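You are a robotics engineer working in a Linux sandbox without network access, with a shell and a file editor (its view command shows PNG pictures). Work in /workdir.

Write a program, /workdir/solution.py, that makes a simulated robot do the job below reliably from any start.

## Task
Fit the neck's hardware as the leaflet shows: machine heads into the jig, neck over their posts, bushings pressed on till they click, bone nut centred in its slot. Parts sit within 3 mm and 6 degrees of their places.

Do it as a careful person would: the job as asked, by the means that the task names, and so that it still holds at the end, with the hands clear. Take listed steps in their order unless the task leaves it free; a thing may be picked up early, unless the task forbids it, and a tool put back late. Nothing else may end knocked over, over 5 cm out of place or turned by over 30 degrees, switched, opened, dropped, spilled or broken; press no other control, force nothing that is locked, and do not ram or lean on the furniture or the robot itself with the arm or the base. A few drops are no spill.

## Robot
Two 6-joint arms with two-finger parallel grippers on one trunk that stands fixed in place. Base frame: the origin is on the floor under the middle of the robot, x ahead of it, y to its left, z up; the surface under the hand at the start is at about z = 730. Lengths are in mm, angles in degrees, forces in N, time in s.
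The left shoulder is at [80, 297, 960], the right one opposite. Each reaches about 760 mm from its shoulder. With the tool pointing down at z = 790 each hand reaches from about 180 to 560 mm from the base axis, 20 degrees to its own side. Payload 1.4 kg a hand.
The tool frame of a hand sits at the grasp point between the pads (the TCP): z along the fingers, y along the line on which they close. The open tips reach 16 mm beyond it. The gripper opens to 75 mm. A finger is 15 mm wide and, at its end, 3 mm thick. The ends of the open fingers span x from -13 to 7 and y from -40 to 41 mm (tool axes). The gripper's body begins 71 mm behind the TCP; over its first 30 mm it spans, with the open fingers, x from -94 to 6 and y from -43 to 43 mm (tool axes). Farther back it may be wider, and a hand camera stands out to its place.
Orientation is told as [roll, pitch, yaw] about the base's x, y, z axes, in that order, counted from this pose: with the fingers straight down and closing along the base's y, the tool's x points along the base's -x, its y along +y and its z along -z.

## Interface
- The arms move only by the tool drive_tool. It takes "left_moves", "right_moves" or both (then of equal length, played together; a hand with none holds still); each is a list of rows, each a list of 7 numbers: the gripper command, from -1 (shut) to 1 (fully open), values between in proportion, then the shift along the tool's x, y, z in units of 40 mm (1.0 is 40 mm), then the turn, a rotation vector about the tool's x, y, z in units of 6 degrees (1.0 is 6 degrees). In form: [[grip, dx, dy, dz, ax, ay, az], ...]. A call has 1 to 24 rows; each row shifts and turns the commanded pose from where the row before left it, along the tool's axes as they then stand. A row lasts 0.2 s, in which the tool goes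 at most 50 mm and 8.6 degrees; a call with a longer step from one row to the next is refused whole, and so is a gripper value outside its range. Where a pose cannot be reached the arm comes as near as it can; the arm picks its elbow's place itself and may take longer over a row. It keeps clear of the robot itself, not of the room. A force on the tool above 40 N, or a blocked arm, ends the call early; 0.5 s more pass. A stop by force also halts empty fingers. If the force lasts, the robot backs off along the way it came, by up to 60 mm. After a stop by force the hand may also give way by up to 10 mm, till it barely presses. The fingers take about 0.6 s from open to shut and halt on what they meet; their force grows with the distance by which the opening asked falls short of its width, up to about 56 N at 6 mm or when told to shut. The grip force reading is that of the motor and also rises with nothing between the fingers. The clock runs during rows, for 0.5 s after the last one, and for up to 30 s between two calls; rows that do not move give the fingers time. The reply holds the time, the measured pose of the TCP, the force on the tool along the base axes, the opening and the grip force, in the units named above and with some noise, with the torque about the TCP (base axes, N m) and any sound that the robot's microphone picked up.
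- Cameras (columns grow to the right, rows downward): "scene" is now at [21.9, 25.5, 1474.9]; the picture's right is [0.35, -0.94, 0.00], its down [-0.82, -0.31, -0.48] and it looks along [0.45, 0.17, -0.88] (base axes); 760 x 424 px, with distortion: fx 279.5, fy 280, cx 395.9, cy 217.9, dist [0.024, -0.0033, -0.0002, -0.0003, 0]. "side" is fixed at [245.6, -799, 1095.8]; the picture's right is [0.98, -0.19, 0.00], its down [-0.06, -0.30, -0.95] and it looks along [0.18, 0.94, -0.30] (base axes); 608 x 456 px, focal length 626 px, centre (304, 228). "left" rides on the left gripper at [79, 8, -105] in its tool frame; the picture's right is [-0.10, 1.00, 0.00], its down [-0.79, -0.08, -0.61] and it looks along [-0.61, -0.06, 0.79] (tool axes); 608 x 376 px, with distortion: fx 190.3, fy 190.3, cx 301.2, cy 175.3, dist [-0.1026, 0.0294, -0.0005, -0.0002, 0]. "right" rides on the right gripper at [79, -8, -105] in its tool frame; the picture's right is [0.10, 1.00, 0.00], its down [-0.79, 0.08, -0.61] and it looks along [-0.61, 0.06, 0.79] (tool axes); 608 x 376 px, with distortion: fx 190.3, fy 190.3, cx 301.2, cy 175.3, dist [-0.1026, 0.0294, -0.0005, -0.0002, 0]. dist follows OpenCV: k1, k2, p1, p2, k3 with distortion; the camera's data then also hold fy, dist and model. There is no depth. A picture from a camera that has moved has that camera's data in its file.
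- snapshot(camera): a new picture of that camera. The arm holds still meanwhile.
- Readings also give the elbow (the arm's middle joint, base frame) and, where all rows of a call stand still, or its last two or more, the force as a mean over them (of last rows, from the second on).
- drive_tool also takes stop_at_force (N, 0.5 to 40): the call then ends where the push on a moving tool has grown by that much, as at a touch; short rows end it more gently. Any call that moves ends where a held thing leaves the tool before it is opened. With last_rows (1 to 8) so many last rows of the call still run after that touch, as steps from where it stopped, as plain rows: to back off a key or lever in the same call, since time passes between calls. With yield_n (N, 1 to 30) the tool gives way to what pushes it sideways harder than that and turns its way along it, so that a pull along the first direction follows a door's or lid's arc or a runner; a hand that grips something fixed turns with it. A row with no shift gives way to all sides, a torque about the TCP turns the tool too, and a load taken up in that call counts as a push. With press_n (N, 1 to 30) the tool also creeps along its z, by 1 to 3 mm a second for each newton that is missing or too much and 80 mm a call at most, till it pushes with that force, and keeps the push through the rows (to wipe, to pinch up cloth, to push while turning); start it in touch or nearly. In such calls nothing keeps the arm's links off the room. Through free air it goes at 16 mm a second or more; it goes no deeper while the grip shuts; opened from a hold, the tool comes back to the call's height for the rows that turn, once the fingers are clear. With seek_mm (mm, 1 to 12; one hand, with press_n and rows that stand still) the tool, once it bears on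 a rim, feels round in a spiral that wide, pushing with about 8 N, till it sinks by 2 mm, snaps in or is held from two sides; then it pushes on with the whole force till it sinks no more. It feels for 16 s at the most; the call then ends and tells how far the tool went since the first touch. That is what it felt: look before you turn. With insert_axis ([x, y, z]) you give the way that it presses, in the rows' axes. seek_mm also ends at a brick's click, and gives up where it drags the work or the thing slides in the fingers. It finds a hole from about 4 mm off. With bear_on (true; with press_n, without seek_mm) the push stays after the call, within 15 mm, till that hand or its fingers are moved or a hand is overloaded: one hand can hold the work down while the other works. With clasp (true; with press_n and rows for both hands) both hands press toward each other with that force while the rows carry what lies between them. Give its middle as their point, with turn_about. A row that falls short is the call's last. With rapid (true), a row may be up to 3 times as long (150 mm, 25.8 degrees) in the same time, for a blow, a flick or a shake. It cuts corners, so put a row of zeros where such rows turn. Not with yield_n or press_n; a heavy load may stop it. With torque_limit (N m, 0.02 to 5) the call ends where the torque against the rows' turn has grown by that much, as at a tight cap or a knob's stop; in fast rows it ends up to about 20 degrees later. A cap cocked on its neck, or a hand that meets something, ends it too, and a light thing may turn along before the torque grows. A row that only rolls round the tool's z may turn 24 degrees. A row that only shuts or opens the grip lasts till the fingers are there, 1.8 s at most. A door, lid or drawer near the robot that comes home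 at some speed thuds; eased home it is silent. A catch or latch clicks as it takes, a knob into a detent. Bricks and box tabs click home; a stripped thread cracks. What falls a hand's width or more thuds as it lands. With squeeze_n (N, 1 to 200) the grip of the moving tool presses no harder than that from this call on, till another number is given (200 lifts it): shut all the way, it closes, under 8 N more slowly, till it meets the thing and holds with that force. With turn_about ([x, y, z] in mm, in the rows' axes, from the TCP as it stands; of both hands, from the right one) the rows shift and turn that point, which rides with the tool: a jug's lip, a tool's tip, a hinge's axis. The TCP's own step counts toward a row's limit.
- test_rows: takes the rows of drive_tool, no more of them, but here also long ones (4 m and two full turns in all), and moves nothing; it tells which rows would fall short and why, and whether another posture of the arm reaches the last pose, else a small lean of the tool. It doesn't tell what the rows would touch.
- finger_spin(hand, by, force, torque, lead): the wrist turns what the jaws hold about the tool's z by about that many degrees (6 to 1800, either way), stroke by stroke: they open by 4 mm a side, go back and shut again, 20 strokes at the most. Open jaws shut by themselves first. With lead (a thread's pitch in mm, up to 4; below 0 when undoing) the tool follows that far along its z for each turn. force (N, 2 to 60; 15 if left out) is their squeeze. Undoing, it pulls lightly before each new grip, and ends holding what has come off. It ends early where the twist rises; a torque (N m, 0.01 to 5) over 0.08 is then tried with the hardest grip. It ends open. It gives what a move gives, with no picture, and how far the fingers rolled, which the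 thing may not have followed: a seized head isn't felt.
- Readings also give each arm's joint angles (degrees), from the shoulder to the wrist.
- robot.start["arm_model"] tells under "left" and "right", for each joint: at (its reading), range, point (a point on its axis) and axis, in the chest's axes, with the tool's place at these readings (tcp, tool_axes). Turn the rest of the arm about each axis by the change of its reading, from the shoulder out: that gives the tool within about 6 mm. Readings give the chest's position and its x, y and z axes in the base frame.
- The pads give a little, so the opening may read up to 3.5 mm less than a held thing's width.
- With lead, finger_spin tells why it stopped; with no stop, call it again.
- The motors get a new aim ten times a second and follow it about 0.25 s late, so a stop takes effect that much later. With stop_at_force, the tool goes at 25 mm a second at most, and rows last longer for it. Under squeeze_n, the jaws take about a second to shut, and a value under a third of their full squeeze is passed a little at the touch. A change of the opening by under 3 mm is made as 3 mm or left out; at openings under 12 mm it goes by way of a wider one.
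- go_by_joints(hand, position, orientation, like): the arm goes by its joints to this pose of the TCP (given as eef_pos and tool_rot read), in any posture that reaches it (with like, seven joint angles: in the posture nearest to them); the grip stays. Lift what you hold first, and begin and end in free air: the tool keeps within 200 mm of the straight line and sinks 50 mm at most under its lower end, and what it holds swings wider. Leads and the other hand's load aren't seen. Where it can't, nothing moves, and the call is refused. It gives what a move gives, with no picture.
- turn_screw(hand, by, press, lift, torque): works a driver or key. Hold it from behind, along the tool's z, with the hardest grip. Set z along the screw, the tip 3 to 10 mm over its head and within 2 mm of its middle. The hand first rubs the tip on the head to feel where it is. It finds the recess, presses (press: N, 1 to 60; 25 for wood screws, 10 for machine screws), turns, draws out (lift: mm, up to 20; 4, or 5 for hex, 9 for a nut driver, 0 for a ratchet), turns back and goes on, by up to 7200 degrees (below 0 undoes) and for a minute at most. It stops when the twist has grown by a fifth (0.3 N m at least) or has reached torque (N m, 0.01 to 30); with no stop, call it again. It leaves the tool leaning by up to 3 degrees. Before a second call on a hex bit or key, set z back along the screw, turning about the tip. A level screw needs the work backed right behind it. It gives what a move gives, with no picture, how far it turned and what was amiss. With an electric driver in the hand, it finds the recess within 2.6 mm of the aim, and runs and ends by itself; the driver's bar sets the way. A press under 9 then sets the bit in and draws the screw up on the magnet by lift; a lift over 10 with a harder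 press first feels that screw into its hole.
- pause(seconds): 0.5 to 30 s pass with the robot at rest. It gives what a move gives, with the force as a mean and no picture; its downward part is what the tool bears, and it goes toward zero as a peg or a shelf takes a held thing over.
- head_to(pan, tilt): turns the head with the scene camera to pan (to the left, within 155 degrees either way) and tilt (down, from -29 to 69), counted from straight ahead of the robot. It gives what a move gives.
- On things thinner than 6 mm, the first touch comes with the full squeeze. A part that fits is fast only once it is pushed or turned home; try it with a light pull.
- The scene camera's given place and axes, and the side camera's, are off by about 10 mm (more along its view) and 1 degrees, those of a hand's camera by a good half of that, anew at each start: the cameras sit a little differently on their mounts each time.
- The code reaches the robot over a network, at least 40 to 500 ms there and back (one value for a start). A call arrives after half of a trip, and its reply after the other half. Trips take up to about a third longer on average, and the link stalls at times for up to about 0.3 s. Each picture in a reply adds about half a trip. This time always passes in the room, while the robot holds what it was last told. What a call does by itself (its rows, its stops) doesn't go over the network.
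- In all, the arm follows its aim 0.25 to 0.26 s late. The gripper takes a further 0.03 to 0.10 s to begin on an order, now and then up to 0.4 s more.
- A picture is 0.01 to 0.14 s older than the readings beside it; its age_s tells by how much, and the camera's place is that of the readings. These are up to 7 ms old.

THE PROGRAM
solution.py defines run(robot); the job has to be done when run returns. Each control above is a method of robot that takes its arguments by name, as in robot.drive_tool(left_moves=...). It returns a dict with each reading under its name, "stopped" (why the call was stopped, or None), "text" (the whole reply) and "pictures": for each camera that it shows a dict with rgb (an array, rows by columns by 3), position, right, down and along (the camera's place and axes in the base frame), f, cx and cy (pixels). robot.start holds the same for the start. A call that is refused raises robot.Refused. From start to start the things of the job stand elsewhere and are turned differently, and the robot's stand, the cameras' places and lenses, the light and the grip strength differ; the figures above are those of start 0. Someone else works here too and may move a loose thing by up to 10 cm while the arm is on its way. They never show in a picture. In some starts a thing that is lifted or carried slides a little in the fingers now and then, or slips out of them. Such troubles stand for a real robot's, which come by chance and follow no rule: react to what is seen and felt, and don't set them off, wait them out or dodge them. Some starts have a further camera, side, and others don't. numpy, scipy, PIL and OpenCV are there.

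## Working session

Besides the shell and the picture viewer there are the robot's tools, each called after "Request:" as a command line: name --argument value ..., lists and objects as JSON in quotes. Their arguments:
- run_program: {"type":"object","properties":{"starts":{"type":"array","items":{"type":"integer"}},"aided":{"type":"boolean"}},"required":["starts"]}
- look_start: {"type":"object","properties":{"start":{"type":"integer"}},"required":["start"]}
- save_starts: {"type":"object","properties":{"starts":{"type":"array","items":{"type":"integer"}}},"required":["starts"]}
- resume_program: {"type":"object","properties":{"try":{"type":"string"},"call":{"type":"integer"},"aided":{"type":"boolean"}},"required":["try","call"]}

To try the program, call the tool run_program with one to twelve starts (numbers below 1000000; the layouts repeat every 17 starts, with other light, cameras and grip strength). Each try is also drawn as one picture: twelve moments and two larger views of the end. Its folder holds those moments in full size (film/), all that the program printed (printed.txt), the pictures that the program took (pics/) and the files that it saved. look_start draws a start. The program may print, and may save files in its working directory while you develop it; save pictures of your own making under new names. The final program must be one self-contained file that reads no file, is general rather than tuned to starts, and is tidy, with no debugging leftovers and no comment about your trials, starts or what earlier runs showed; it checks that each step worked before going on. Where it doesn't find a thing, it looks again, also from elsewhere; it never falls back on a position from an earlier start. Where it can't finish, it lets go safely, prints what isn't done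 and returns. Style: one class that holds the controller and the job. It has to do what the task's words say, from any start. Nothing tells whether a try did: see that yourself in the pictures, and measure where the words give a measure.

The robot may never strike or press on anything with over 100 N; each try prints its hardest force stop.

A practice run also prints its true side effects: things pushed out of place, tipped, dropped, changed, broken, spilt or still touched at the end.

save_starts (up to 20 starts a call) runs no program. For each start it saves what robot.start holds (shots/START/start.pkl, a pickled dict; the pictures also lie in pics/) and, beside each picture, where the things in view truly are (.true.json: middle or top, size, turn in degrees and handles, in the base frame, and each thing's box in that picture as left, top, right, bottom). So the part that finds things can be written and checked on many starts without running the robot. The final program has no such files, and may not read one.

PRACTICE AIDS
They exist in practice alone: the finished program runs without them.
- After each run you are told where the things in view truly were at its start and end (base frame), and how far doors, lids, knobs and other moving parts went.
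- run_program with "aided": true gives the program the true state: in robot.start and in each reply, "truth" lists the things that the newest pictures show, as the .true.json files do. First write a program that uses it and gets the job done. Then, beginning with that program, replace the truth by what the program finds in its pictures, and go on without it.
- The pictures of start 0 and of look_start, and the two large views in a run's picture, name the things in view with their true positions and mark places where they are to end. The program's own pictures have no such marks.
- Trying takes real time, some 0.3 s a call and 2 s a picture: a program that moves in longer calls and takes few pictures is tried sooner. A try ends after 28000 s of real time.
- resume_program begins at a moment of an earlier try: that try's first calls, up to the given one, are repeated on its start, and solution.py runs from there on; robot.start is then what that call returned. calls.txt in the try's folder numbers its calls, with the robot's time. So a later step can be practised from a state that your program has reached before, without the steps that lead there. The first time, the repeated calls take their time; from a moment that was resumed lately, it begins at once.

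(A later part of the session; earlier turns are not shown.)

View /workdir/runs/025_start3/film.png

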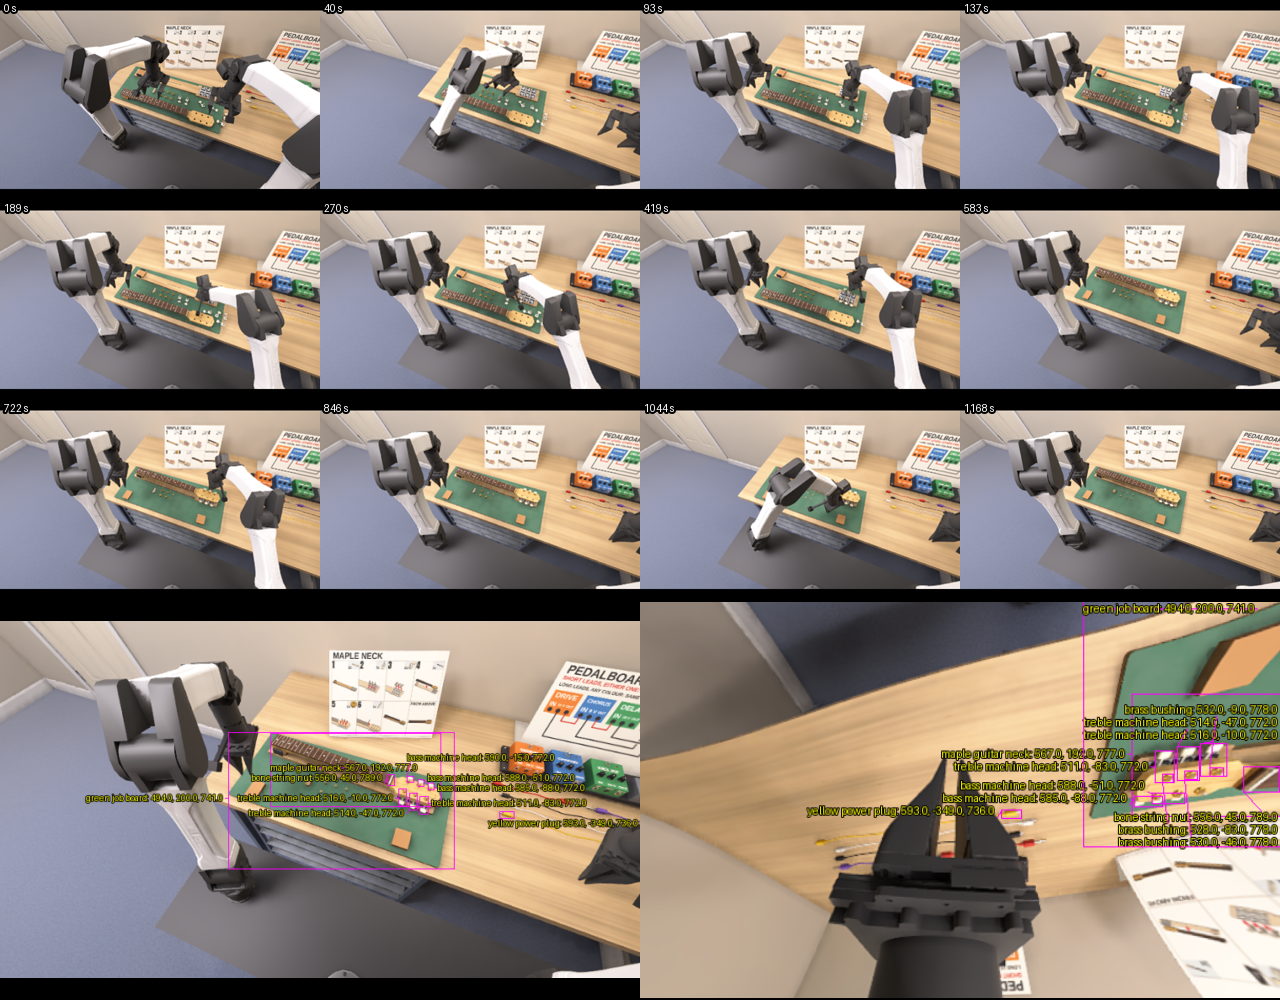

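```bash
cd /workdir && awk '/PLAN nut8/{c++} c==2' runs/025_start13/log.txt | cut -c1-170 | head -70; cat mont.py; cat crop.py
```

```text
PLAN nut8 [383.8 44.6 739.5 y15.1 l0.0] right from [381.0 43.8 761.6 y15 t30] to neck7 [577.9 -45.9 807.6 y0 t30] cpu 1.6
    moved 21 short [ 0.03 -0.03 -0.09  0.13 -0.06  0.05] [ 0.1 -0.4  0.6] F [-0.5, -1.1, 0.2]
    moved 23 short [-0.04  0.09 -0.69  0.92 -0.24 -0.04] [-0.   0.4  1.6] F [-0.3, -0.6, -1.2]
VIEW 126 right t=958.6 call=514 cpu=101 [381.0 43.4 815.0 y15 t30]
    match boar5 jig6 neck7 [1.   0.85 0.76] [428. 634. 437.] surp 1.1 [-0.78  0.38 -0.01  0.05  0.03  0.1 ]
    match nut8 [1.] [84.] surp 0.3 [ 0.38  0.11  0.04 -0.   -0.    0.45]
      nut8 True [-100.1 -60.6 0.0 y15.5 l0.0] err [-0.1 -0.6  0. ] true bone [394.0, 40.0, 744.0] y-75.0 l0
    moved 5 short [ 0.07  0.05  0.33 -0.53 -0.05  0.03] [-0.7  0.4 -1.3] F [0.0, -0.5, -1.0]
VIEW 127 right t=961.9 call=516 cpu=101 [386.5 49.5 781.1 y15 t32]
    match boar5 jig6 neck7 [0.8  0.81 0.84] [434. 662. 314.] surp 1.0 [ 0.32 -0.41 -0.19  0.11 -0.03 -0.11]
    match nut8 [0.96] [79.] surp 0.3 [ 0.03 -0.01  0.04  0.    0.01 -0.17]
      nut8 True [-100.1 -60.6 0.0 y15.3 l0.0] err [-0.1 -0.6  0. ] true bone [394.0, 40.0, 744.0] y-75.0 l0
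    trim 0.7 -> [0.33 0.74] yaw 0.27 0 kicks [1.7 1.3 1.2 1.4 1.4 1.1]
    moved 8 short [-0.04  0.32 -0.03 -0.01  0.02 -0.01] [-0.3 -0.9 -2.3] F [0.4, 0.0, -0.1]
    moved 2 short [-0.08  0.16  0.   -0.01 -0.01  0.  ] [ 0.1 -0.8 -1.3] F [0.2, -0.6, -0.2]
   in hand nut8 [-0.16 -0.43  1.23]
    fingers 0 -> 3.7
    moved 5 short [-0.05  0.29 -0.31  0.26 -0.03 -0.01] [ 0.3 -0.1 -1.1] F [-0.7, -0.8, -0.7]
VIEW 128 right t=971.4 call=521 cpu=102 [380.6 44.2 783.7 y16 t30]
    match boar5 jig6 neck7 [0.82 0.8  0.86] [459. 606. 333.] surp 0.8 [-0.56  0.19  0.05 -0.02 -0.06  0.05]
    match nut8 [0.48] [30.] surp 0.4 [-0.05  0.15 -0.07  0.01 -0.5  -0.12]
    match nut8 unseen
      nut8 True [-99.8 -60.5 21.1 y15.1 l0.7] err [ 0.1 -0.6  0.1] true bone [394.0, 40.0, 765.0] y-75.0 l0
    moved 14 short [-0.04 -0.06  0.43 -0.24 -0.06 -0.2 ] [-0.6 -0.7 -1.6] F [-0.3, 0.4, 0.1]
VIEW 129 right t=976.6 call=523 cpu=103 [577.7 -45.0 839.1 y1 t30]
    match boar5 jig6 neck7 [1.   0.87 0.87] [116. 906. 944.] surp 1.3 [-0.47  1.19  0.04  0.06  0.09  0.1 ]
    match nut8 [0.18] [25.] surp 0.1 [-0.01  0.   -0.03  0.01 -0.08 -0.01]
    match nut8 unseen
      nut8 False [96.5 -152.3 76.7 y-0.1 l0.5] err [-0.5 -0.3 -0.3] true bone [591.0, -52.0, 821.0] y-90.0 l0
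    match nut8 [0.18] [25.] surp 0.1 [-0.01  0.   -0.03  0.01 -0.08 -0.01]
    match nut8 unseen
      nut8 False [96.5 -152.3 76.7 y-0.1 l0.5] err [-0.5 -0.3 -0.3] true bone [591.0, -52.0, 821.0] y-90.0 l0
TROUBLE a nut is not in the fingers as it should be call 523 view 129
MARK trouble call=523 t=976.6
SETDOWN nut8
    moved 16 short [-0.03 -0.04  0.01 -0.14 -0.28 -0.04] [0.2 0.8 0.4] F [-1.0, 0.5, -0.3]
VIEW 130 right t=983.8 call=526 cpu=104 [431.8 -90.6 787.2 y31 t29]
    match boar5 jig6 neck7 [0.78 0.82 0.74] [489. 536. 275.] surp 0.9 [-0.16  0.53 -0.11 -0.04 -0.09  0.05]
    match nut8 [0.53] [31.] surp 0.5 [-0.01  0.17  0.02  0.01 -0.24 -0.2 ]
    match nut8 unseen
      nut8 True [-50.2 -195.1 24.5 y29.7 l0.1] err [-0.2 -0.1  0.5] true bone [444.0, -95.0, 768.0] y-60.0 l1
    moved 4 short [ 0.05  0.02 -0.06  0.09  0.    0.13] [-0.2  0.4 -0. ] F [0.0, -0.3, 0.0]
    moved 7 short [ 0.01  0.59  0.06 -0.49 -0.01 -0.01] [-0.5 -0.2 -3.7] F [-0.3, 0.4, 0.8]
   release nut8 on boar5 [-49.8 -195.4 -0.5 y30.1 l0.1] w 3.7
    fingers 22 -> 21.8
    moved 6 short [ 0.    0.02  0.01  0.09 -0.01 -0.01] [-0.5 -0.2 -0.3] F [0.8, 0.2, -0.3]
MARK carry call=530 t=993.8
import sys
from PIL import Image, ImageDraw
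def mont(files,out,cols=2,scale=1.0,crop=None):
    ims=[]
    for f in files:
        im=Image.open(f).convert('RGB')
        if crop: im=im.crop(crop)
        im=im.resize((int(im.width*scale),int(im.height*scale)),Image.LANCZOS)
        ImageDraw.Draw(im).text((3,3),f.split('/')[-1],fill=(255,0,0))
        ims.append(im)
    w=max(i.width for i in ims);h=max(i.height for i in ims)
    M=Image.new('RGB',(w*cols,h*((len(ims)+cols-1)//cols)))
    for k,i in enumerate(ims): M.paste(i,(k%cols*w,k//cols*h))
    M.save(out)
if __name__=='__main__':
    a=sys.argv
    crop=None if a[4]=='-' else tuple(map(int,a[4].split(',')))
    mont(a[5:],a[1],int(a[2]),float(a[3]),crop)
import sys,pickle,cv2,numpy as np
# crop.py out cols scale x0,y0,x1,y1 pkl...
class U(pickle.Unpickler):
    def persistent_load(s,k): return k
a=sys.argv;x0,y0,x1,y1=map(int,a[4].split(','));k=float(a[3]);cols=int(a[2]);ims=[]
for f in a[5:]:
    im=U(open(f,'rb')).load()['lens']['rgb'][y0:y1,x0:x1,::-1]
    im=cv2.resize(im,None,fx=k,fy=k,interpolation=cv2.INTER_CUBIC);cv2.putText(im,f.split('/')[1][:12]+' '+f[-7:-4],(3,12),0,.45,(0,0,255));ims.append(im)
while len(ims)%cols: ims.append(ims[0]*0)
cv2.imwrite(a[1],np.vstack([np.hstack(ims[i:i+cols]) for i in range(0,len(ims),cols)]))
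```

```bash
cd /workdir && awk '/PLAN nut8/{c++} c==1' runs/025_start0/log.txt | cut -c1-200 | head -60; grep -n "" runs/025_start0/calls.txt | sed -n 455,470p | cut -c1-250
```

```text
PLAN nut8 [366.6 277.0 747.6 y0.5 l0.0] left from [366.7 277.0 769.9 y1 t20] to neck7 [486.8 6.6 807.8 y1 t20] cpu 0.3
    moved 17 short [-0.02 -0.31  0.26 -0.14  0.12  0.2 ] [-0.6 -0.   0.4] F [1.0, -0.6, 0.2]
    moved 11 short [ 0.27 -0.37  0.03  0.27  0.17  0.35] [-0.6 -1.1  1.5] F [1.1, 0.1, 0.0]
VIEW 114 left t=844.8 call=458 cpu=82 [367.2 278.1 823.4 y0 t20]
    match boar5 jig6 neck7 [1.   0.91 0.89] [167. 812. 711.] surp 0.8 [ 0.29 -0.48 -0.28  0.05  0.05  0.07]
    match nut8 [1.] [89.] surp 0.6 [ 0.34  0.4  -0.07 -0.03 -0.03 -0.07]
      nut8 True [-21.3 120.0 8.0 y-0.1 l0.0] err [-0.3 -0.   0. ] true bone [373.0, 270.0, 752.0] y-90.0 l0
    moved 6 short [ 0.16  0.18 -0.03 -0.08  0.11  0.12] [-0.1 -0.6 -0.7] F [0.3, 0.1, -0.4]
VIEW 115 left t=848.1 call=460 cpu=83 [378.1 276.5 788.9 y1 t24]
    match boar5 jig6 neck7 [1.   0.85 0.9 ] [150. 888. 608.] surp 0.5 [ 0.06 -0.13 -0.15  0.01  0.06  0.02]
    match nut8 [1.] [95.] surp 0.6 [ 0.12  0.38 -0.06 -0.03 -0.06 -0.02]
      nut8 True [-21.3 120.0 8.0 y-0.1 l0.1] err [-0.3 -0.  -0. ] true bone [373.0, 270.0, 752.0] y-90.0 l0
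    trim 0.6 -> [ 0.47 -0.31] yaw 0.00 0 kicks [0.7 1.4 1.2 1.3 1.4 1.1]
    moved 11 short [-0.02 -0.   -0.04  0.09 -0.08 -0.  ] [-0.1 -0.1  0.1] F [0.5, -0.2, 1.1]
   in hand nut8 [-0.35 -0.47 -0.1 ]
    fingers 0 -> 3.6
   !! stopped in row 7 (left hand): the held thing left the tool; the commanded pose is now the measured one ['stopped in row 7 (left hand): the held thing left the tool; the commanded pose is now the
TROUBLE the left arm was stopped: None call 464 view 115
MARK trouble call=464 t=856.9
   release nut8 on boar5 [-19.8 119.6 29.4 y-0.1 l0.6] w 0.0
    fingers 22 -> 22.0
    moved 6 short [ 0.06  0.24 -0.02  0.13  0.1  -0.02] [-0.9  0.1 -1.2] F [0.3, 0.0, -0.3]
SEARCH [-19.79 119.65  29.42]
    moved 13 short [-0.1   0.13 -0.03 -0.25  0.21 -0.2 ] [ 1.   1.3 -0.9] F [0.2, -1.1, -0.2]
VIEW 116 left t=866.8 call=470 cpu=84 [377.8 275.5 859.9 y0 t-5]
    match boar5 jig6 neck7 [1.   0.88 0.91] [264. 664. 647.] surp 1.0 [-0.13  0.48 -0.37  0.07  0.11  0.1 ]
    match nut8 [0.95] [81.] surp 0.4 [-0.5  -0.89  0.02  0.   -0.01 -0.5 ]
    match nut8 [0.95] [81.] surp 0.4 [-0.5  -0.89  0.02  0.   -0.01 -0.5 ]
   choose nut8 True [-13.8 119.8 0.0 y-0.5 l0.0] err [ 2.2 -0.2 -8. ] true bone [378.0, 270.0, 752.0] y-90.0 l0
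MARK carry call=470 t=866.8
455:455 839.6 s drive_tool
456:456 843.3 s drive_tool
457:457 843.5 s snapshot
458:458 844.8 s pause
459:459 848.1 s drive_tool
460:460 848.3 s snapshot
461:461 852.7 s drive_tool
462:462 854.2 s drive_tool
463:463 856.0 s drive_tool
464:464 856.9 s go_by_joints
465:465 858.4 s drive_tool
466:466 861.1 s drive_tool
467:467 861.3 s test_rows
468:468 865.4 s drive_tool
469:469 865.6 s snapshot
470:470 866.8 s pause
```

```bash
cd /workdir && python crop.py v/a.png 4 3.5 250,85,360,190 runs/025_start13/im/{127,128,129,130}.pkl runs/025_start1/im/{153,162,163}.pkl runs/025_start7/im/148.pkl runs/025_start0/im/{115,117,118}.pkl runs/025_start7/im/147.pkl; python mont.py v/b.png 4 1.75 500,170,720,380 runs/025_start13/im/{127,128,129,130}.jpg; grep -n "view\b\|VIEW\|PLAN" runs/025_start3/log.txt | tail -8
```

```text
961:PLAN nut8 [469.8 306.8 748.0 y-0.4 l0.0] left from [468.4 306.8 770.3 y-0 t25] to neck7 [550.7 31.0 808.2 y-4 t25] cpu 0.2
964:VIEW 126 left t=1125.0 call=578 cpu=103 [468.2 307.5 823.7 y-0 t25]
969:VIEW 127 left t=1128.1 call=580 cpu=103 [476.2 306.5 789.3 y-0 t27]
978:VIEW 128 left t=1138.8 call=586 cpu=104 [469.4 306.2 792.4 y-0 t25]
983:VIEW 129 left t=1144.3 call=588 cpu=105 [551.2 28.8 838.2 y-4 t24]
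988:VIEW 130 left t=1149.1 call=591 cpu=105 [554.7 26.8 823.6 y-4 t26]
993:VIEW 131 left t=1151.0 call=593 cpu=106 [554.3 28.2 823.8 y-4 t26]
1002:VIEW 132 left t=1160.1 call=598 cpu=106 [549.7 30.9 832.4 y-4 t24]
```

View /workdir/v/a.png

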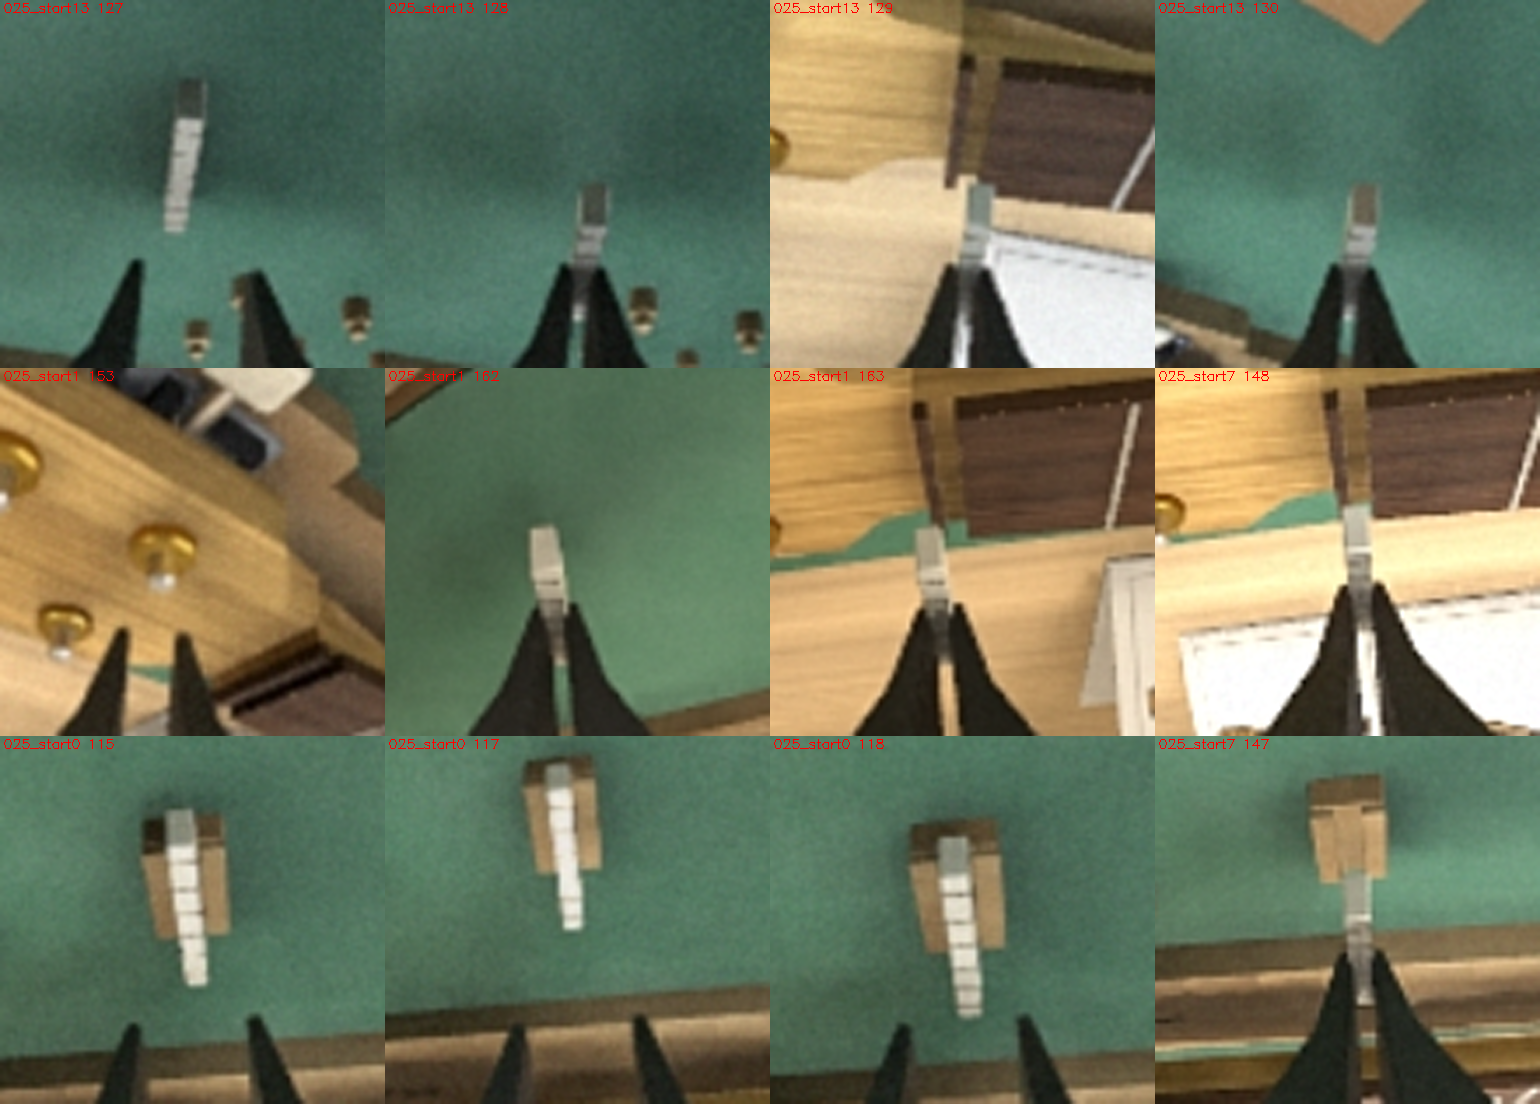

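View /workdir/v/b.png

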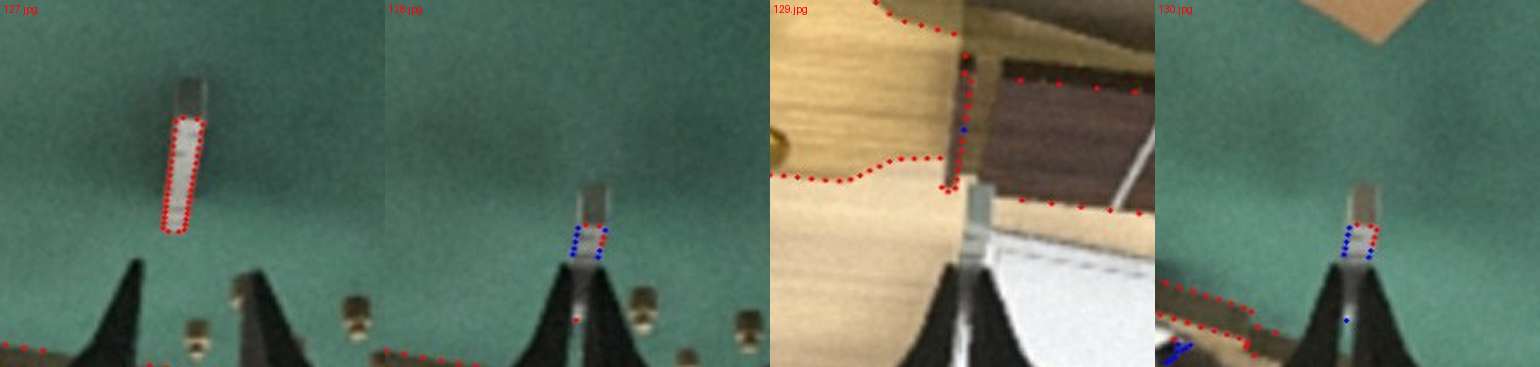

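```bash
cd /workdir && awk '/PLAN nut8/{c++} c==1' runs/025_start1/log.txt | cut -c1-170 | head -40; echo; awk '/PLAN treb13/{c++} c==2' runs/025_start8/log.txt | grep -v "match boar" | cut -c1-170 | head -75
```

```text
PLAN nut8 [488.3 275.7 746.1 y0.2 l0.0] left from [485.4 275.7 768.2 y0 t30] to neck7 [569.5 -0.4 806.0 y-3 t30] cpu 1.4
    moved 21 short [ 0.09  0.37 -0.51  0.32  0.    0.31] [1.2 0.3 0.2] F [-1.6, 0.0, -0.8]
    moved 13 short [ 0.1  -0.15 -0.25  0.46  0.05 -0.01] [ 0.1 -0.5  1.6] F [0.0, 0.5, 0.1]
VIEW 154 left t=1336.0 call=697 cpu=125 [485.3 276.2 821.7 y0 t30]
    match boar5 jig6 neck7 [1.   0.88 0.92] [184. 837. 728.] surp 1.1 [ 0.08  0.62 -1.2   0.22  0.06 -0.03]
    match nut8 [1.] [85.] surp 0.6 [ 0.29  0.32 -0.04 -0.02  0.02 -0.22]
      nut8 True [-21.3 120.2 8.0 y-0.0 l0.0] err [-0.3  0.2  0. ] true bone [473.0, 270.0, 752.0] y-90.0 l0
    moved 5 short [ 0.05 -0.09  0.01  0.15  0.08 -0.05] [-0.4 -0.1  0.3] F [-0.4, -0.2, -0.2]
VIEW 155 left t=1339.1 call=699 cpu=125 [494.3 275.3 785.8 y0 t33]
    match boar5 jig6 neck7 [1.   0.78 0.82] [ 142. 1128.  601.] surp 0.9 [-0.2  -0.15 -0.77  0.06 -0.07 -0.03]
    match nut8 [0.99] [83.] surp 1.1 [ 0.29  0.69 -0.08 -0.05 -0.05 -0.04]
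      nut8 True [-21.3 120.2 8.0 y-0.0 l0.0] err [-0.3  0.2  0. ] true bone [473.0, 270.0, 752.0] y-90.0 l0
    trim 0.5 -> [-0.46  0.19] yaw -0.11 0 kicks [1.4 1.3 1.2 1.9 1.5 1.2]
    moved 8 short [ 0.02  0.21 -0.05  0.12 -0.01 -0.09] [-0.8 -0.  -1.4] F [-0.1, 0.6, -0.5]
    moved 2 short [ 0.01  0.21 -0.05  0.07 -0.    0.  ] [-0.6 -0.  -1.3] F [0.1, 0.2, -0.6]
    moved 3 short [-0.03  0.23  0.21 -0.11 -0.02 -0.05] [-1.6  0.4 -2.3] F [-0.5, 0.4, 0.4]
VIEW 156 left t=1347.1 call=703 cpu=126 [495.3 274.8 788.5 y0 t33]
    match boar5 jig6 neck7 [1.   0.81 0.82] [ 144. 1122.  613.] surp 0.9 [-0.1  -0.14 -0.57  0.08 -0.06 -0.03]
    match nut8 [1.] [85.] surp 0.4 [ 0.11  0.2  -0.01 -0.01  0.02  0.06]
      nut8 True [-21.3 120.2 8.0 y0.1 l0.0] err [-0.3  0.2  0. ] true bone [473.0, 270.0, 752.0] y-90.0 l0
    trim 0.6 -> [-0.61  0.18] yaw 0.00 0 kicks [1.4 1.3 1.2 1.9 1.5 1.2]
    moved 9 short [-0.07  0.1   0.01  0.1   0.02 -0.11] [-0.7  0.7 -0.8] F [-0.5, -0.4, -1.0]
   in hand nut8 [ 1.63  0.83 -0.  ]
    fingers 0 -> 3.6
    moved 5 short [-0.01 -0.27  0.41 -0.2  -0.03  0.01] [-1.3  0.1  0.2] F [1.1, 0.6, 0.4]
VIEW 157 left t=1355.4 call=707 cpu=127 [488.0 274.9 788.6 y0 t30]
    match boar5 jig6 neck7 [1.   0.86 0.87] [ 167. 1024.  595.] surp 0.9 [ 0.1  -0.24 -0.08  0.03 -0.12 -0.08]
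    match nut8 [0.85] [29.] surp 0.2 [-0.13 -0.08 -0.09 -0.02 -0.17  0.05]
      nut8 True [-20.1 120.1 27.6 y0.1 l0.1] err [-0.1  0.1  0.6] true bone [474.0, 270.0, 771.0] y-90.0 l0
    moved 16 short [ 0.03  0.18 -0.37  0.12  0.18  0.28] [ 0.7 -0.5  0.3] F [-1.4, 0.4, -0.6]
VIEW 158 left t=1361.0 call=709 cpu=127 [570.2 -0.8 835.0 y-4 t30]
    match boar5 jig6 neck7 [1.   0.77 0.84] [291. 849. 924.] surp 1.2 [-0.29  0.17 -0.38 -0.17  0.17  0.08]
    match nut8 [0.16] [24.] surp 0.2 [ 0.02  0.07 -0.02 -0.01  0.   -0.07]
    match nut8 [0.8] [35.] surp 1.4 [-2.47 -0.18 -2.88 -0.03 -8.67  0.44]
      nut8 True [59.4 -156.4 71.1 y-3.4 l8.8] err [-3.3 -0.4 -2.9] true bone [556.0, -6.0, 818.0] y-94.0 l0
TROUBLE a nut does not go into its place call 709 view 158
MARK trouble call=709 t=1361.0
SETDOWN nut8
    moved 16 short [-0.13  0.11 -0.39  0.17 -0.   -0.06] [ 1.9 -0.5  0.8] F [0.7, -0.8, -0.7]
VIEW 159 left t=1368.4 call=712 cpu=128 [381.9 48.7 787.7 y-30 t21]

PLAN treb13 [487.0 540.6 739.8 y-119.6 l0.0] left from [483.1 538.3 774.4 y30 t35] to jig6 [568.9 2.7 789.4 y-34 t35] cpu 0.9
    moved 26 short [-0.07  0.22 -0.08  0.3  -0.05  0.19] [-1.2 -0.3 -2. ] F [-0.1, -0.2, 1.0]
VIEW 20 left t=154.9 call=79 cpu=24 [484.7 539.0 831.4 y30 t35]
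    match treb13 [0.96] [147.] surp 0.2 [-0.19  0.13 -0.04  0.01  0.01  0.28]
      treb13 True [-49.7 300.3 -0.0 y-119.7 l0.0] err [-0.9  0.4  0.5] true treb [489.0, 535.0, 757.0] y-30.0 l0
    moved 5 short [ 0.08 -0.16  0.49 -0.33  0.31 -0.02] [-1.3 -0.5 -0.7] F [0.8, 0.3, -0.8]
VIEW 21 left t=157.6 call=81 cpu=24 [489.9 542.4 793.4 y31 t37]
    match treb13 [0.69] [37.] surp 0.8 [-0.06  0.26  0.1  -0.    0.01 -0.17]
      treb13 True [-49.5 300.3 0.0 y-119.9 l0.0] err [-0.8  0.4  0.5] true treb [489.0, 535.0, 757.0] y-30.0 l0
    trim 1.2 -> [-0.18 -0.36] yaw 0.06 1 kicks [1.2 1.2 1.2 1.5 1.2 1.2]
    moved 7 short [ 0.   -0.03  0.03 -0.08 -0.    0.  ] [0.2 0.1 0.2] F [-0.1, -1.2, 0.5]
   in hand treb13 [ 0.16 -0.09 -0.14]
    fingers 0 -> 4.6
    moved 5 short [ 0.11  0.04 -0.1  -0.02  0.12 -0.06] [ 0.8 -0.2  0.2] F [-0.3, 0.6, 0.0]
VIEW 22 left t=166.1 call=86 cpu=25 [482.6 539.0 794.5 y31 t35]
    match treb13 [0.9] [163.] surp 0.7 [ 0.23 -0.09 -0.41  0.1  -0.48  0.51]
      treb13 True [-50.3 300.0 19.5 y-119.3 l0.6] err [-0.4  0.2  0.2] true treb [488.0, 535.0, 777.0] y-30.0 l0
    moved 28 short [ 0.07  0.12 -0.7   0.32 -0.09 -0.1 ] [ 1.2 -1.7  2.4] F [-3.6, 1.9, -0.2]
VIEW 23 left t=175.4 call=90 cpu=25 [568.8 3.7 821.3 y-34 t35]
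    match treb13 [0.56] [131.] surp 0.8 [-0.35  0.07  0.19  0.26  0.61 -0.03]
    match treb13 [0.75] [158.] surp 1.6 [ 1.75 -0.88  2.34  4.14  2.77 -1.89]
      treb13 True [30.0 -237.7 47.2 y174.3 l4.7] err [-2.9  3.3  1. ] true treb [560.0, 10.0, 803.0] y-95.0 l0
    moved 10 short [ 0.08  0.02  0.37 -0.17  0.01  0.12] [-1.4 -0.2 -2.1] F [0.7, -0.3, 1.3]
VIEW 24 left t=180.5 call=93 cpu=26 [574.8 -2.1 803.6 y-34 t31]
    match treb13 [0.8] [119.] surp 0.4 [-0.03  0.05  0.03  0.24 -0.1  -0.24]
      treb13 True [36.4 -242.5 32.1 y175.7 l1.1] err [-2.9  3.   2.4] true treb [567.0, 4.0, 787.0] y-93.0 l4
    trim 1.2 -> [ 0.19 -0.6 ] yaw 0.33 2 kicks [1.4 1.3 1.2 1.3 1.2 1.2]
    moved 8 short [-0.06  0.97  0.65 -1.21  0.1   0.  ] [ -0.5   1.4 -11.8] F [0.1, 0.2, 3.5]
    moved 4 short [-0.06 -0.03 -0.19 -0.06  0.   -0.02] [ 1.3 -0.   1.5] F [0.4, 0.2, -0.4]
    moved 4 short [ 0.09 -0.15  0.56 -0.49  0.14 -0.16] [-0.4 -0.2 -1. ] F [2.5, -2.1, 0.2]
VIEW 25 left t=190.8 call=99 cpu=26 [573.3 -1.8 801.5 y-33 t31]
    match treb13 [0.87] [133.] surp 0.3 [ 0.12 -0.09 -0.02 -0.2  -0.41  0.06]
      treb13 True [34.3 -240.9 29.1 y176.2 l0.2] err [-2.8  3.2  1.6] true treb [565.0, 5.0, 785.0] y-93.0 l4
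    trim 1.3 -> [-0.2  -0.03] yaw -0.17 2 kicks [0.6 1.3 1.2 1.3 1.2 1.2]
    moved 7 short [-0.02  0.98  0.63 -0.65 -0.01  0.02] [ -2.8   1.8 -12.5] F [-1.2, 0.9, 2.8]
    moved 4 short [-0.03 -0.5   0.46 -0.27  0.01  0.07] [0.4 0.1 2.8] F [3.7, -2.1, -0.2]
    moved 4 short [ 0.09 -0.44  0.74 -0.4   0.28  0.08] [-0.7  0.1  0.7] F [0.2, -0.7, -0.8]
VIEW 26 left t=202.5 call=106 cpu=27 [575.1 -2.2 799.7 y-34 t31]
    match treb13 [0.84] [136.] surp 0.3 [ 0.01 -0.11  0.06 -0.3  -0.12 -0.08]
      treb13 True [36.1 -242.3 27.3 y175.7 l0.3] err [-3.1  2.9  1.7] true treb [567.0, 4.0, 783.0] y-93.0 l4
    trim 1.0 -> [ 0.06 -0.27] yaw 0.23 2 kicks [0.6 1.3 1.2 1.3 1.1 1.2]
    moved 7 short [-0.04  1.02  0.35  0.19 -0.08  0.  ] [ -4.6   2.8 -12.5] F [-0.3, 0.8, 3.3]
    moved 4 short [-0.01  0.24 -0.98  0.52 -0.01 -0.01] [ 1.6 -0.8  2.6] F [-2.0, 0.7, -1.1]
    moved 4 short [ 0.07 -0.34  0.59 -0.3   0.01 -0.14] [-0.9 -0.2  0.4] F [0.8, 0.0, -0.5]
VIEW 27 left t=212.7 call=112 cpu=27 [572.2 -1.6 800.0 y-33 t32]
    match treb13 [0.88] [138.] surp 0.8 [-0.11  0.08 -0.27 -0.49 -0.8  -0.08]
      treb13 True [34.0 -240.9 27.4 y176.2 l0.3] err [-2.   3.1  2. ] true treb [564.0, 5.0, 783.0] y-93.0 l4
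    trim 1.8 -> [ 0.18 -0.43] yaw 0.01 4 kicks [1.3 1.4 1.2 0.8 1.1 1.2]
    moved 7 short [-0.    0.97  0.37 -0.83 -0.1   0.01] [ -1.3   0.5 -10.6] F [-1.1, 1.3, 4.2]
    moved 4 short [-0.02 -0.48  0.52 -0.31 -0.01 -0.01] [0.2 0.1 2.3] F [1.9, -0.8, -0.7]
    moved 5 short [-0.11 -0.16  0.12 -0.03  0.02  0.15] [0.5 1.  1. ] F [2.4, -1.7, -0.2]
VIEW 28 left t=225.4 call=120 cpu=28 [571.8 -1.1 799.7 y-34 t33]
    match treb13 [0.86] [146.] surp 0.4 [-0.33  0.13 -0.18 -0.04  0.09 -0.15]
      treb13 True [33.6 -241.5 26.7 y175.6 l0.6] err [-1.7  2.8  2.1] true treb [563.0, 5.0, 782.0] y-93.0 l3
    trim 1.7 -> [0.18 0.03] yaw 0.22 2 kicks [1.3 1.3 1.2 0.8 1.1 1.2]
    moved 7 short [-0.08  1.07  0.06 -0.78  0.12 -0.01] [ 0.3  1.3 -9.8] F [-3.2, 1.2, 2.5]
    moved 4 short [ 0.04  0.13 -0.13  0.19  0.08 -0.  ] [-0.5  0.  -0.8] F [-0.5, 1.2, 0.1]
    moved 3 short [ 0.04 -0.03 -0.01 -0.31  0.2   0.21] [ 1.2 -0.7  0.9] F [1.6, -0.6, -0.8]
VIEW 29 left t=235.5 call=126 cpu=28 [570.8 -2.1 800.0 y-33 t32]
    match treb13 [0.86] [141.] surp 0.2 [-0.15  0.15 -0.1   0.15  0.09 -0.1 ]
      treb13 True [33.4 -242.1 27.4 y175.7 l0.5] err [-1.8  2.3  1.8] true treb [563.0, 5.0, 783.0] y-93.0 l3
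    trim 1.3 -> [ 0.12 -0.11] yaw -0.05 5 kicks [1.2 1.2 1.2 0.9 0.9 1.2]
    moved 7 short [ 0.02  1.1   0.27 -0.78 -0.    0.01] [ -1.4   0.6 -11.4] F [-4.1, 1.9, 3.4]
    moved 4 short [-0.01  0.57 -0.88  0.51 -0.01 -0.01] [ 0.6 -0.2 -1.3] F [-0.2, -0.2, -0.8]
    moved 3 short [-0.1   0.1  -0.47  0.56  0.03  0.06] [0.3 1.  0.9] F [-1.3, 0.3, -0.1]
VIEW 30 left t=249.2 call=135 cpu=29 [574.2 -1.0 800.1 y-33 t33]
    match treb13 [0.85] [145.] surp 0.3 [-0.16  0.13 -0.13  0.13  0.03 -0.25]
      treb13 True [35.8 -243.1 27.1 y175.4 l1.0] err [-1.6  2.4  1.4] true treb [565.0, 4.0, 783.0] y-93.0 l3
    trim 3.2 -> [ 0.34 -0.18] yaw -0.00 4 kicks [1.2 1.2 1.2 1.1 0.8 1.2]
    moved 7 short [ 0.01  0.93  0.35  0.3  -0.    0.  ] [ -4.9   2.7 -11.8] F [-2.4, 1.8, 1.4]
    moved 4 short [ 0.05  0.32 -0.49  0.4   0.01 -0.02] [-0.3 -0.3 -0.9] F [-1.1, 0.4, -0.1]
    moved 4 short [ 0.06 -0.12  1.14 -0.7   0.14  0.11] [-2.2  0.9 -4.4] F [-1.1, 0.9, -1.1]
VIEW 31 left t=261.8 call=143 cpu=29 [571.5 -3.2 805.5 y-33 t33]
    match treb13 [0.83] [112.] surp 0.6 [-0.12  0.06  0.02  0.39  0.53 -0.28]
      treb13 True [35.0 -242.8 32.9 y175.7 l1.7] err [-1.5  2.7  1. ] true treb [564.0, 4.0, 789.0] y-93.0 l3
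```

```bash
cd /workdir && python mont.py v/b.png 4 1.6 480,150,720,400 runs/025_start8/im/{022,023,024,025,039,040,054,055,081,082,108,109}.jpg; grep -E "VIEW|match boar" runs/025_start8/log.txt | sed -n '/VIEW 22 /,/VIEW 27 /p' | cut -c1-150;  grep -E "PLAN|release|TROUBLE| l[0-9]+$" runs/025_start8/log.txt | awk '/PLAN treb13/{c++} c>=3' | cut -c1-150 | grep -A5 PLAN
```

```text
VIEW 22 left t=166.1 call=86 cpu=25 [482.6 539.0 794.5 y31 t35]
    match boar5 jig6 neck7 [0.99 0.96 0.87] [431. 749. 473.] surp 1.1 [-0.02  0.64  0.04  0.04 -0.03 -0.03]
VIEW 23 left t=175.4 call=90 cpu=25 [568.8 3.7 821.3 y-34 t35]
    match boar5 jig6 neck7 [0.95 0.9  0.88] [ 546. 1423.  211.] surp 1.8 [ 1.22 -1.12  0.99 -0.16 -0.05 -0.05]
VIEW 24 left t=180.5 call=93 cpu=26 [574.8 -2.1 803.6 y-34 t31]
    match boar5 jig6 neck7 [0.95 0.9  0.78] [ 582. 1400.  126.] surp 0.9 [-0.14  0.16 -0.75  0.02  0.08 -0.08]
VIEW 25 left t=190.8 call=99 cpu=26 [573.3 -1.8 801.5 y-33 t31]
    match boar5 jig6 neck7 [0.96 0.89 0.81] [ 562. 1403.  151.] surp 0.8 [ 0.28 -0.78 -0.22 -0.04 -0.02 -0.06]
VIEW 26 left t=202.5 call=106 cpu=27 [575.1 -2.2 799.7 y-34 t31]
    match boar5 jig6 neck7 [0.94 0.87 0.77] [ 574. 1462.  142.] surp 0.6 [-0.11  0.17  0.12  0.    0.    0.07]
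VIEW 27 left t=212.7 call=112 cpu=27 [572.2 -1.6 800.0 y-33 t32]
PLAN treb13 [499.9 89.6 739.8 y-179.6 l0.0] left from [495.9 91.9 774.4 y-30 t35] to jig6 [568.1 2.8 789.4 y-34 t35] cpu 1.6
      treb13 True [-38.3 -151.6 0.0 y-178.9 l0.0] err [-0.3  0.1  0.5] true treb [490.0, 96.0, 757.0] y-89.0 l0
      treb13 True [-38.3 -151.5 0.1 y-178.8 l0.0] err [-0.2  0.2  0.6] true treb [490.0, 96.0, 757.0] y-89.0 l0
      treb13 True [-38.0 -151.6 19.1 y-178.8 l0.9] err [-0.1  1.3  0.5] true treb [490.0, 95.0, 776.0] y-89.0 l0
      treb13 True [30.4 -239.4 47.2 y175.2 l4.2] err [-2.3  3.1  1.2] true treb [560.0, 8.0, 803.0] y-94.0 l1
      treb13 True [35.3 -241.5 30.2 y176.1 l0.8] err [-2.9  2.7  1.5] true treb [566.0, 5.0, 786.0] y-93.0 l5
--
PLAN treb13 [500.2 89.5 739.8 y-179.6 l0.0] left from [496.2 91.7 774.3 y-30 t35] to jig6 [568.3 2.8 789.4 y-34 t35] cpu 1.1
      treb13 True [-37.0 -151.1 0.1 y-178.5 l0.0] err [-1.   0.4  0.6] true treb [492.0, 96.0, 757.0] y-88.0 l0
      treb13 True [-37.0 -151.1 0.1 y-178.4 l0.0] err [-0.9  0.5  0.6] true treb [492.0, 96.0, 757.0] y-88.0 l0
      treb13 True [-37.2 -150.6 19.8 y-177.9 l0.8] err [-1.2  1.1  0.3] true treb [492.0, 96.0, 777.0] y-88.0 l1
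      treb13 True [30.8 -236.9 46.2 y175.6 l3.3] err [-3.8  4.3  2.3] true treb [562.0, 9.0, 801.0] y-94.0 l2
      treb13 True [35.1 -242.5 30.8 y175.8 l1.4] err [-3.2  4.   2.1] true treb [566.0, 3.0, 786.0] y-93.0 l4
--
PLAN treb13 [501.1 90.0 739.8 y-179.6 l0.0] left from [497.2 92.2 774.3 y-30 t35] to jig6 [568.1 2.7 789.5 y-34 t35] cpu 1.2
      treb13 True [-36.6 -151.4 0.1 y-179.1 l0.0] err [-0.5  0.3  0.6] true treb [492.0, 96.0, 757.0] y-88.0 l0
      treb13 True [-36.5 -151.3 0.1 y-179.0 l0.0] err [-0.5  0.4  0.6] true treb [492.0, 96.0, 757.0] y-88.0 l0
      treb13 True [-37.1 -151.0 18.3 y-178.9 l0.8] err [-0.2  1.   0.7] true treb [491.0, 96.0, 775.0] y-89.0 l0
      treb13 True [32.4 -241.1 46.6 y176.6 l0.6] err [-0.8  0.9 -0. ] true treb [561.0, 7.0, 804.0] y-93.0 l1
      treb13 True [35.5 -243.8 29.2 y176.1 l1.0] err [-0.8  0.6  0.5] true treb [564.0, 5.0, 786.0] y-94.0 l1
--
PLAN treb14 [489.8 161.1 739.8 y35.8 l0.0] left from [489.7 162.5 775.7 y-84 t10] to boar5 [498.4 89.4 775.6 y45 t10] cpu 1.3
      treb14 True [-49.3 -79.4 0.1 y35.5 l0.0] err [-0.4  0.6  0.6] true treb [507.0, 181.0, 757.0] y125.0 l0
      treb14 True [-49.3 -79.4 0.1 y35.5 l0.0] err [-0.4  0.6  0.6] true treb [507.0, 181.0, 757.0] y125.0 l0
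      treb14 True [-50.8 -78.8 18.3 y35.7 l0.3] err [ 0.1  1.2 -0.3] true treb [505.0, 181.0, 776.0] y125.0 l1
      treb14 True [-39.9 -150.0 23.2 y164.7 l0.2] err [-0.9  0.3  0.6] true treb [489.0, 102.0, 780.0] y-105.0 l0
   release treb14 on boar5 [-39.5 -149.8 0.0 y164.9 l0.1] w 4.6
PLAN treb14 [499.7 90.5 739.7 y165.4 l0.0] right from [495.7 88.2 774.3 y30 t35] to jig6 [566.4 -39.8 789.4 y41 t35] cpu 1.4
      treb14 True [-39.1 -150.3 -0.0 y164.4 l0.0] err [-0.1  0.   0.5] true treb [489.0, 102.0, 757.0] y-105.0 l0
      treb14 True [-39.1 -150.3 0.0 y164.5 l0.0] err [-0.1  0.1  0.5] true treb [489.0, 102.0, 757.0] y-105.0 l0
      treb14 True [-39.6 -150.5 15.6 y164.1 l0.7] err [-0.3  0.9  0.3] true treb [489.0, 101.0, 773.0] y-106.0 l1
      treb14 True [27.9 -276.9 45.4 y175.7 l0.8] err [0.1 0.4 0.1] true treb [556.0, -28.0, 803.0] y-95.0 l1
      treb14 True [30.9 -279.5 30.4 y172.5 l4.9] err [-1.7 -0.8  1.5] true treb [560.0, -27.0, 786.0] y-94.0 l2
--
PLAN treb14 [498.4 93.6 739.5 y165.1 l0.0] right from [494.5 91.3 774.0 y30 t35] to jig6 [564.7 -38.6 789.1 y41 t35] cpu 1.0
      treb14 True [-38.0 -145.7 0.0 y167.9 l0.0] err [-0.   0.8  0.5] true treb [490.0, 105.0, 757.0] y-102.0 l0
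      treb14 True [-38.0 -145.7 0.1 y167.8 l0.0] err [-0.   0.7  0.6] true treb [490.0, 105.0, 757.0] y-102.0 l0
      treb14 True [-39.2 -146.6 18.2 y167.5 l1.0] err [ 0.  1. -0.] true treb [489.0, 104.0, 776.0] y-102.0 l0
      treb14 True [29.3 -276.1 44.3 y176.0 l0.5] err [-0.7 -0.1 -0.1] true treb [558.0, -27.0, 802.0] y-93.0 l0
      treb14 True [32.6 -276.0 30.1 y176.1 l0.7] err [-0.7 -0.   0.4] true treb [561.0, -27.0, 787.0] y-93.0 l2
--
PLAN bass9 [486.6 -109.6 739.1 y-44.3 l0.2] left from [483.8 -105.1 773.2 y-59 t40] to jig6 [610.4 36.7 788.6 y-19 t40] cpu 1.2
      bass9 True [-51.8 -351.5 0.6 y-44.5 l0.8] err [-0.1  0.9  1.2] true bass [502.0, -115.0, 757.0] y-134.0 l0
      bass9 True [-51.9 -351.5 0.3 y-44.7 l1.1] err [-0.2  1.   1.1] true bass [502.0, -115.0, 757.0] y-134.0 l0
      bass9 True [-51.4 -352.1 19.1 y-45.1 l2.0] err [-1.1  0.6  0.1] true bass [503.0, -115.0, 777.0] y-135.0 l1
      bass9 True [77.4 -207.5 46.3 y-4.1 l0.6] err [-0.6  1.3  0.7] true bass [638.0, 38.0, 803.0] y-94.0 l2
      bass9 True [79.6 -208.7 28.7 y-4.1 l0.5] err [-0.7  1.4  1.3] true bass [640.0, 37.0, 785.0] y-94.0 l1
--
PLAN bass11 [420.9 -130.9 737.1 y-53.1 l13.3] left from [422.3 -133.4 771.5 y-68 t27] to jig6 [607.3 -1.1 788.7 y-19 t40] cpu 1.0
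      bass11 True [-116.6 -371.4 -0.3 y-53.5 l13.8] err [0.9 2.5 1. ] true bass [435.0, -142.0, 752.0] y-145.0 l16
      bass11 True [-117.6 -372.4 -0.9 y-53.1 l14.8] err [-1.3  1.2  0.6] true bass [435.0, -142.0, 752.0] y-145.0 l16
      bass11 True [-118.7 -371.8 17.9 y-53.4 l15.0] err [-0.2  1.7  0.3] true bass [433.0, -142.0, 771.0] y-142.0 l15
      bass11 True [74.9 -243.7 44.4 y-4.0 l0.6] err [-2.1  1.2  0.8] true bass [637.0, 2.0, 801.0] y-91.0 l5
      bass11 True [76.8 -246.0 30.2 y-3.5 l1.0] err [-2.4  1.3  0.8] true bass [639.0, 0.0, 787.0] y-92.0 l5
```

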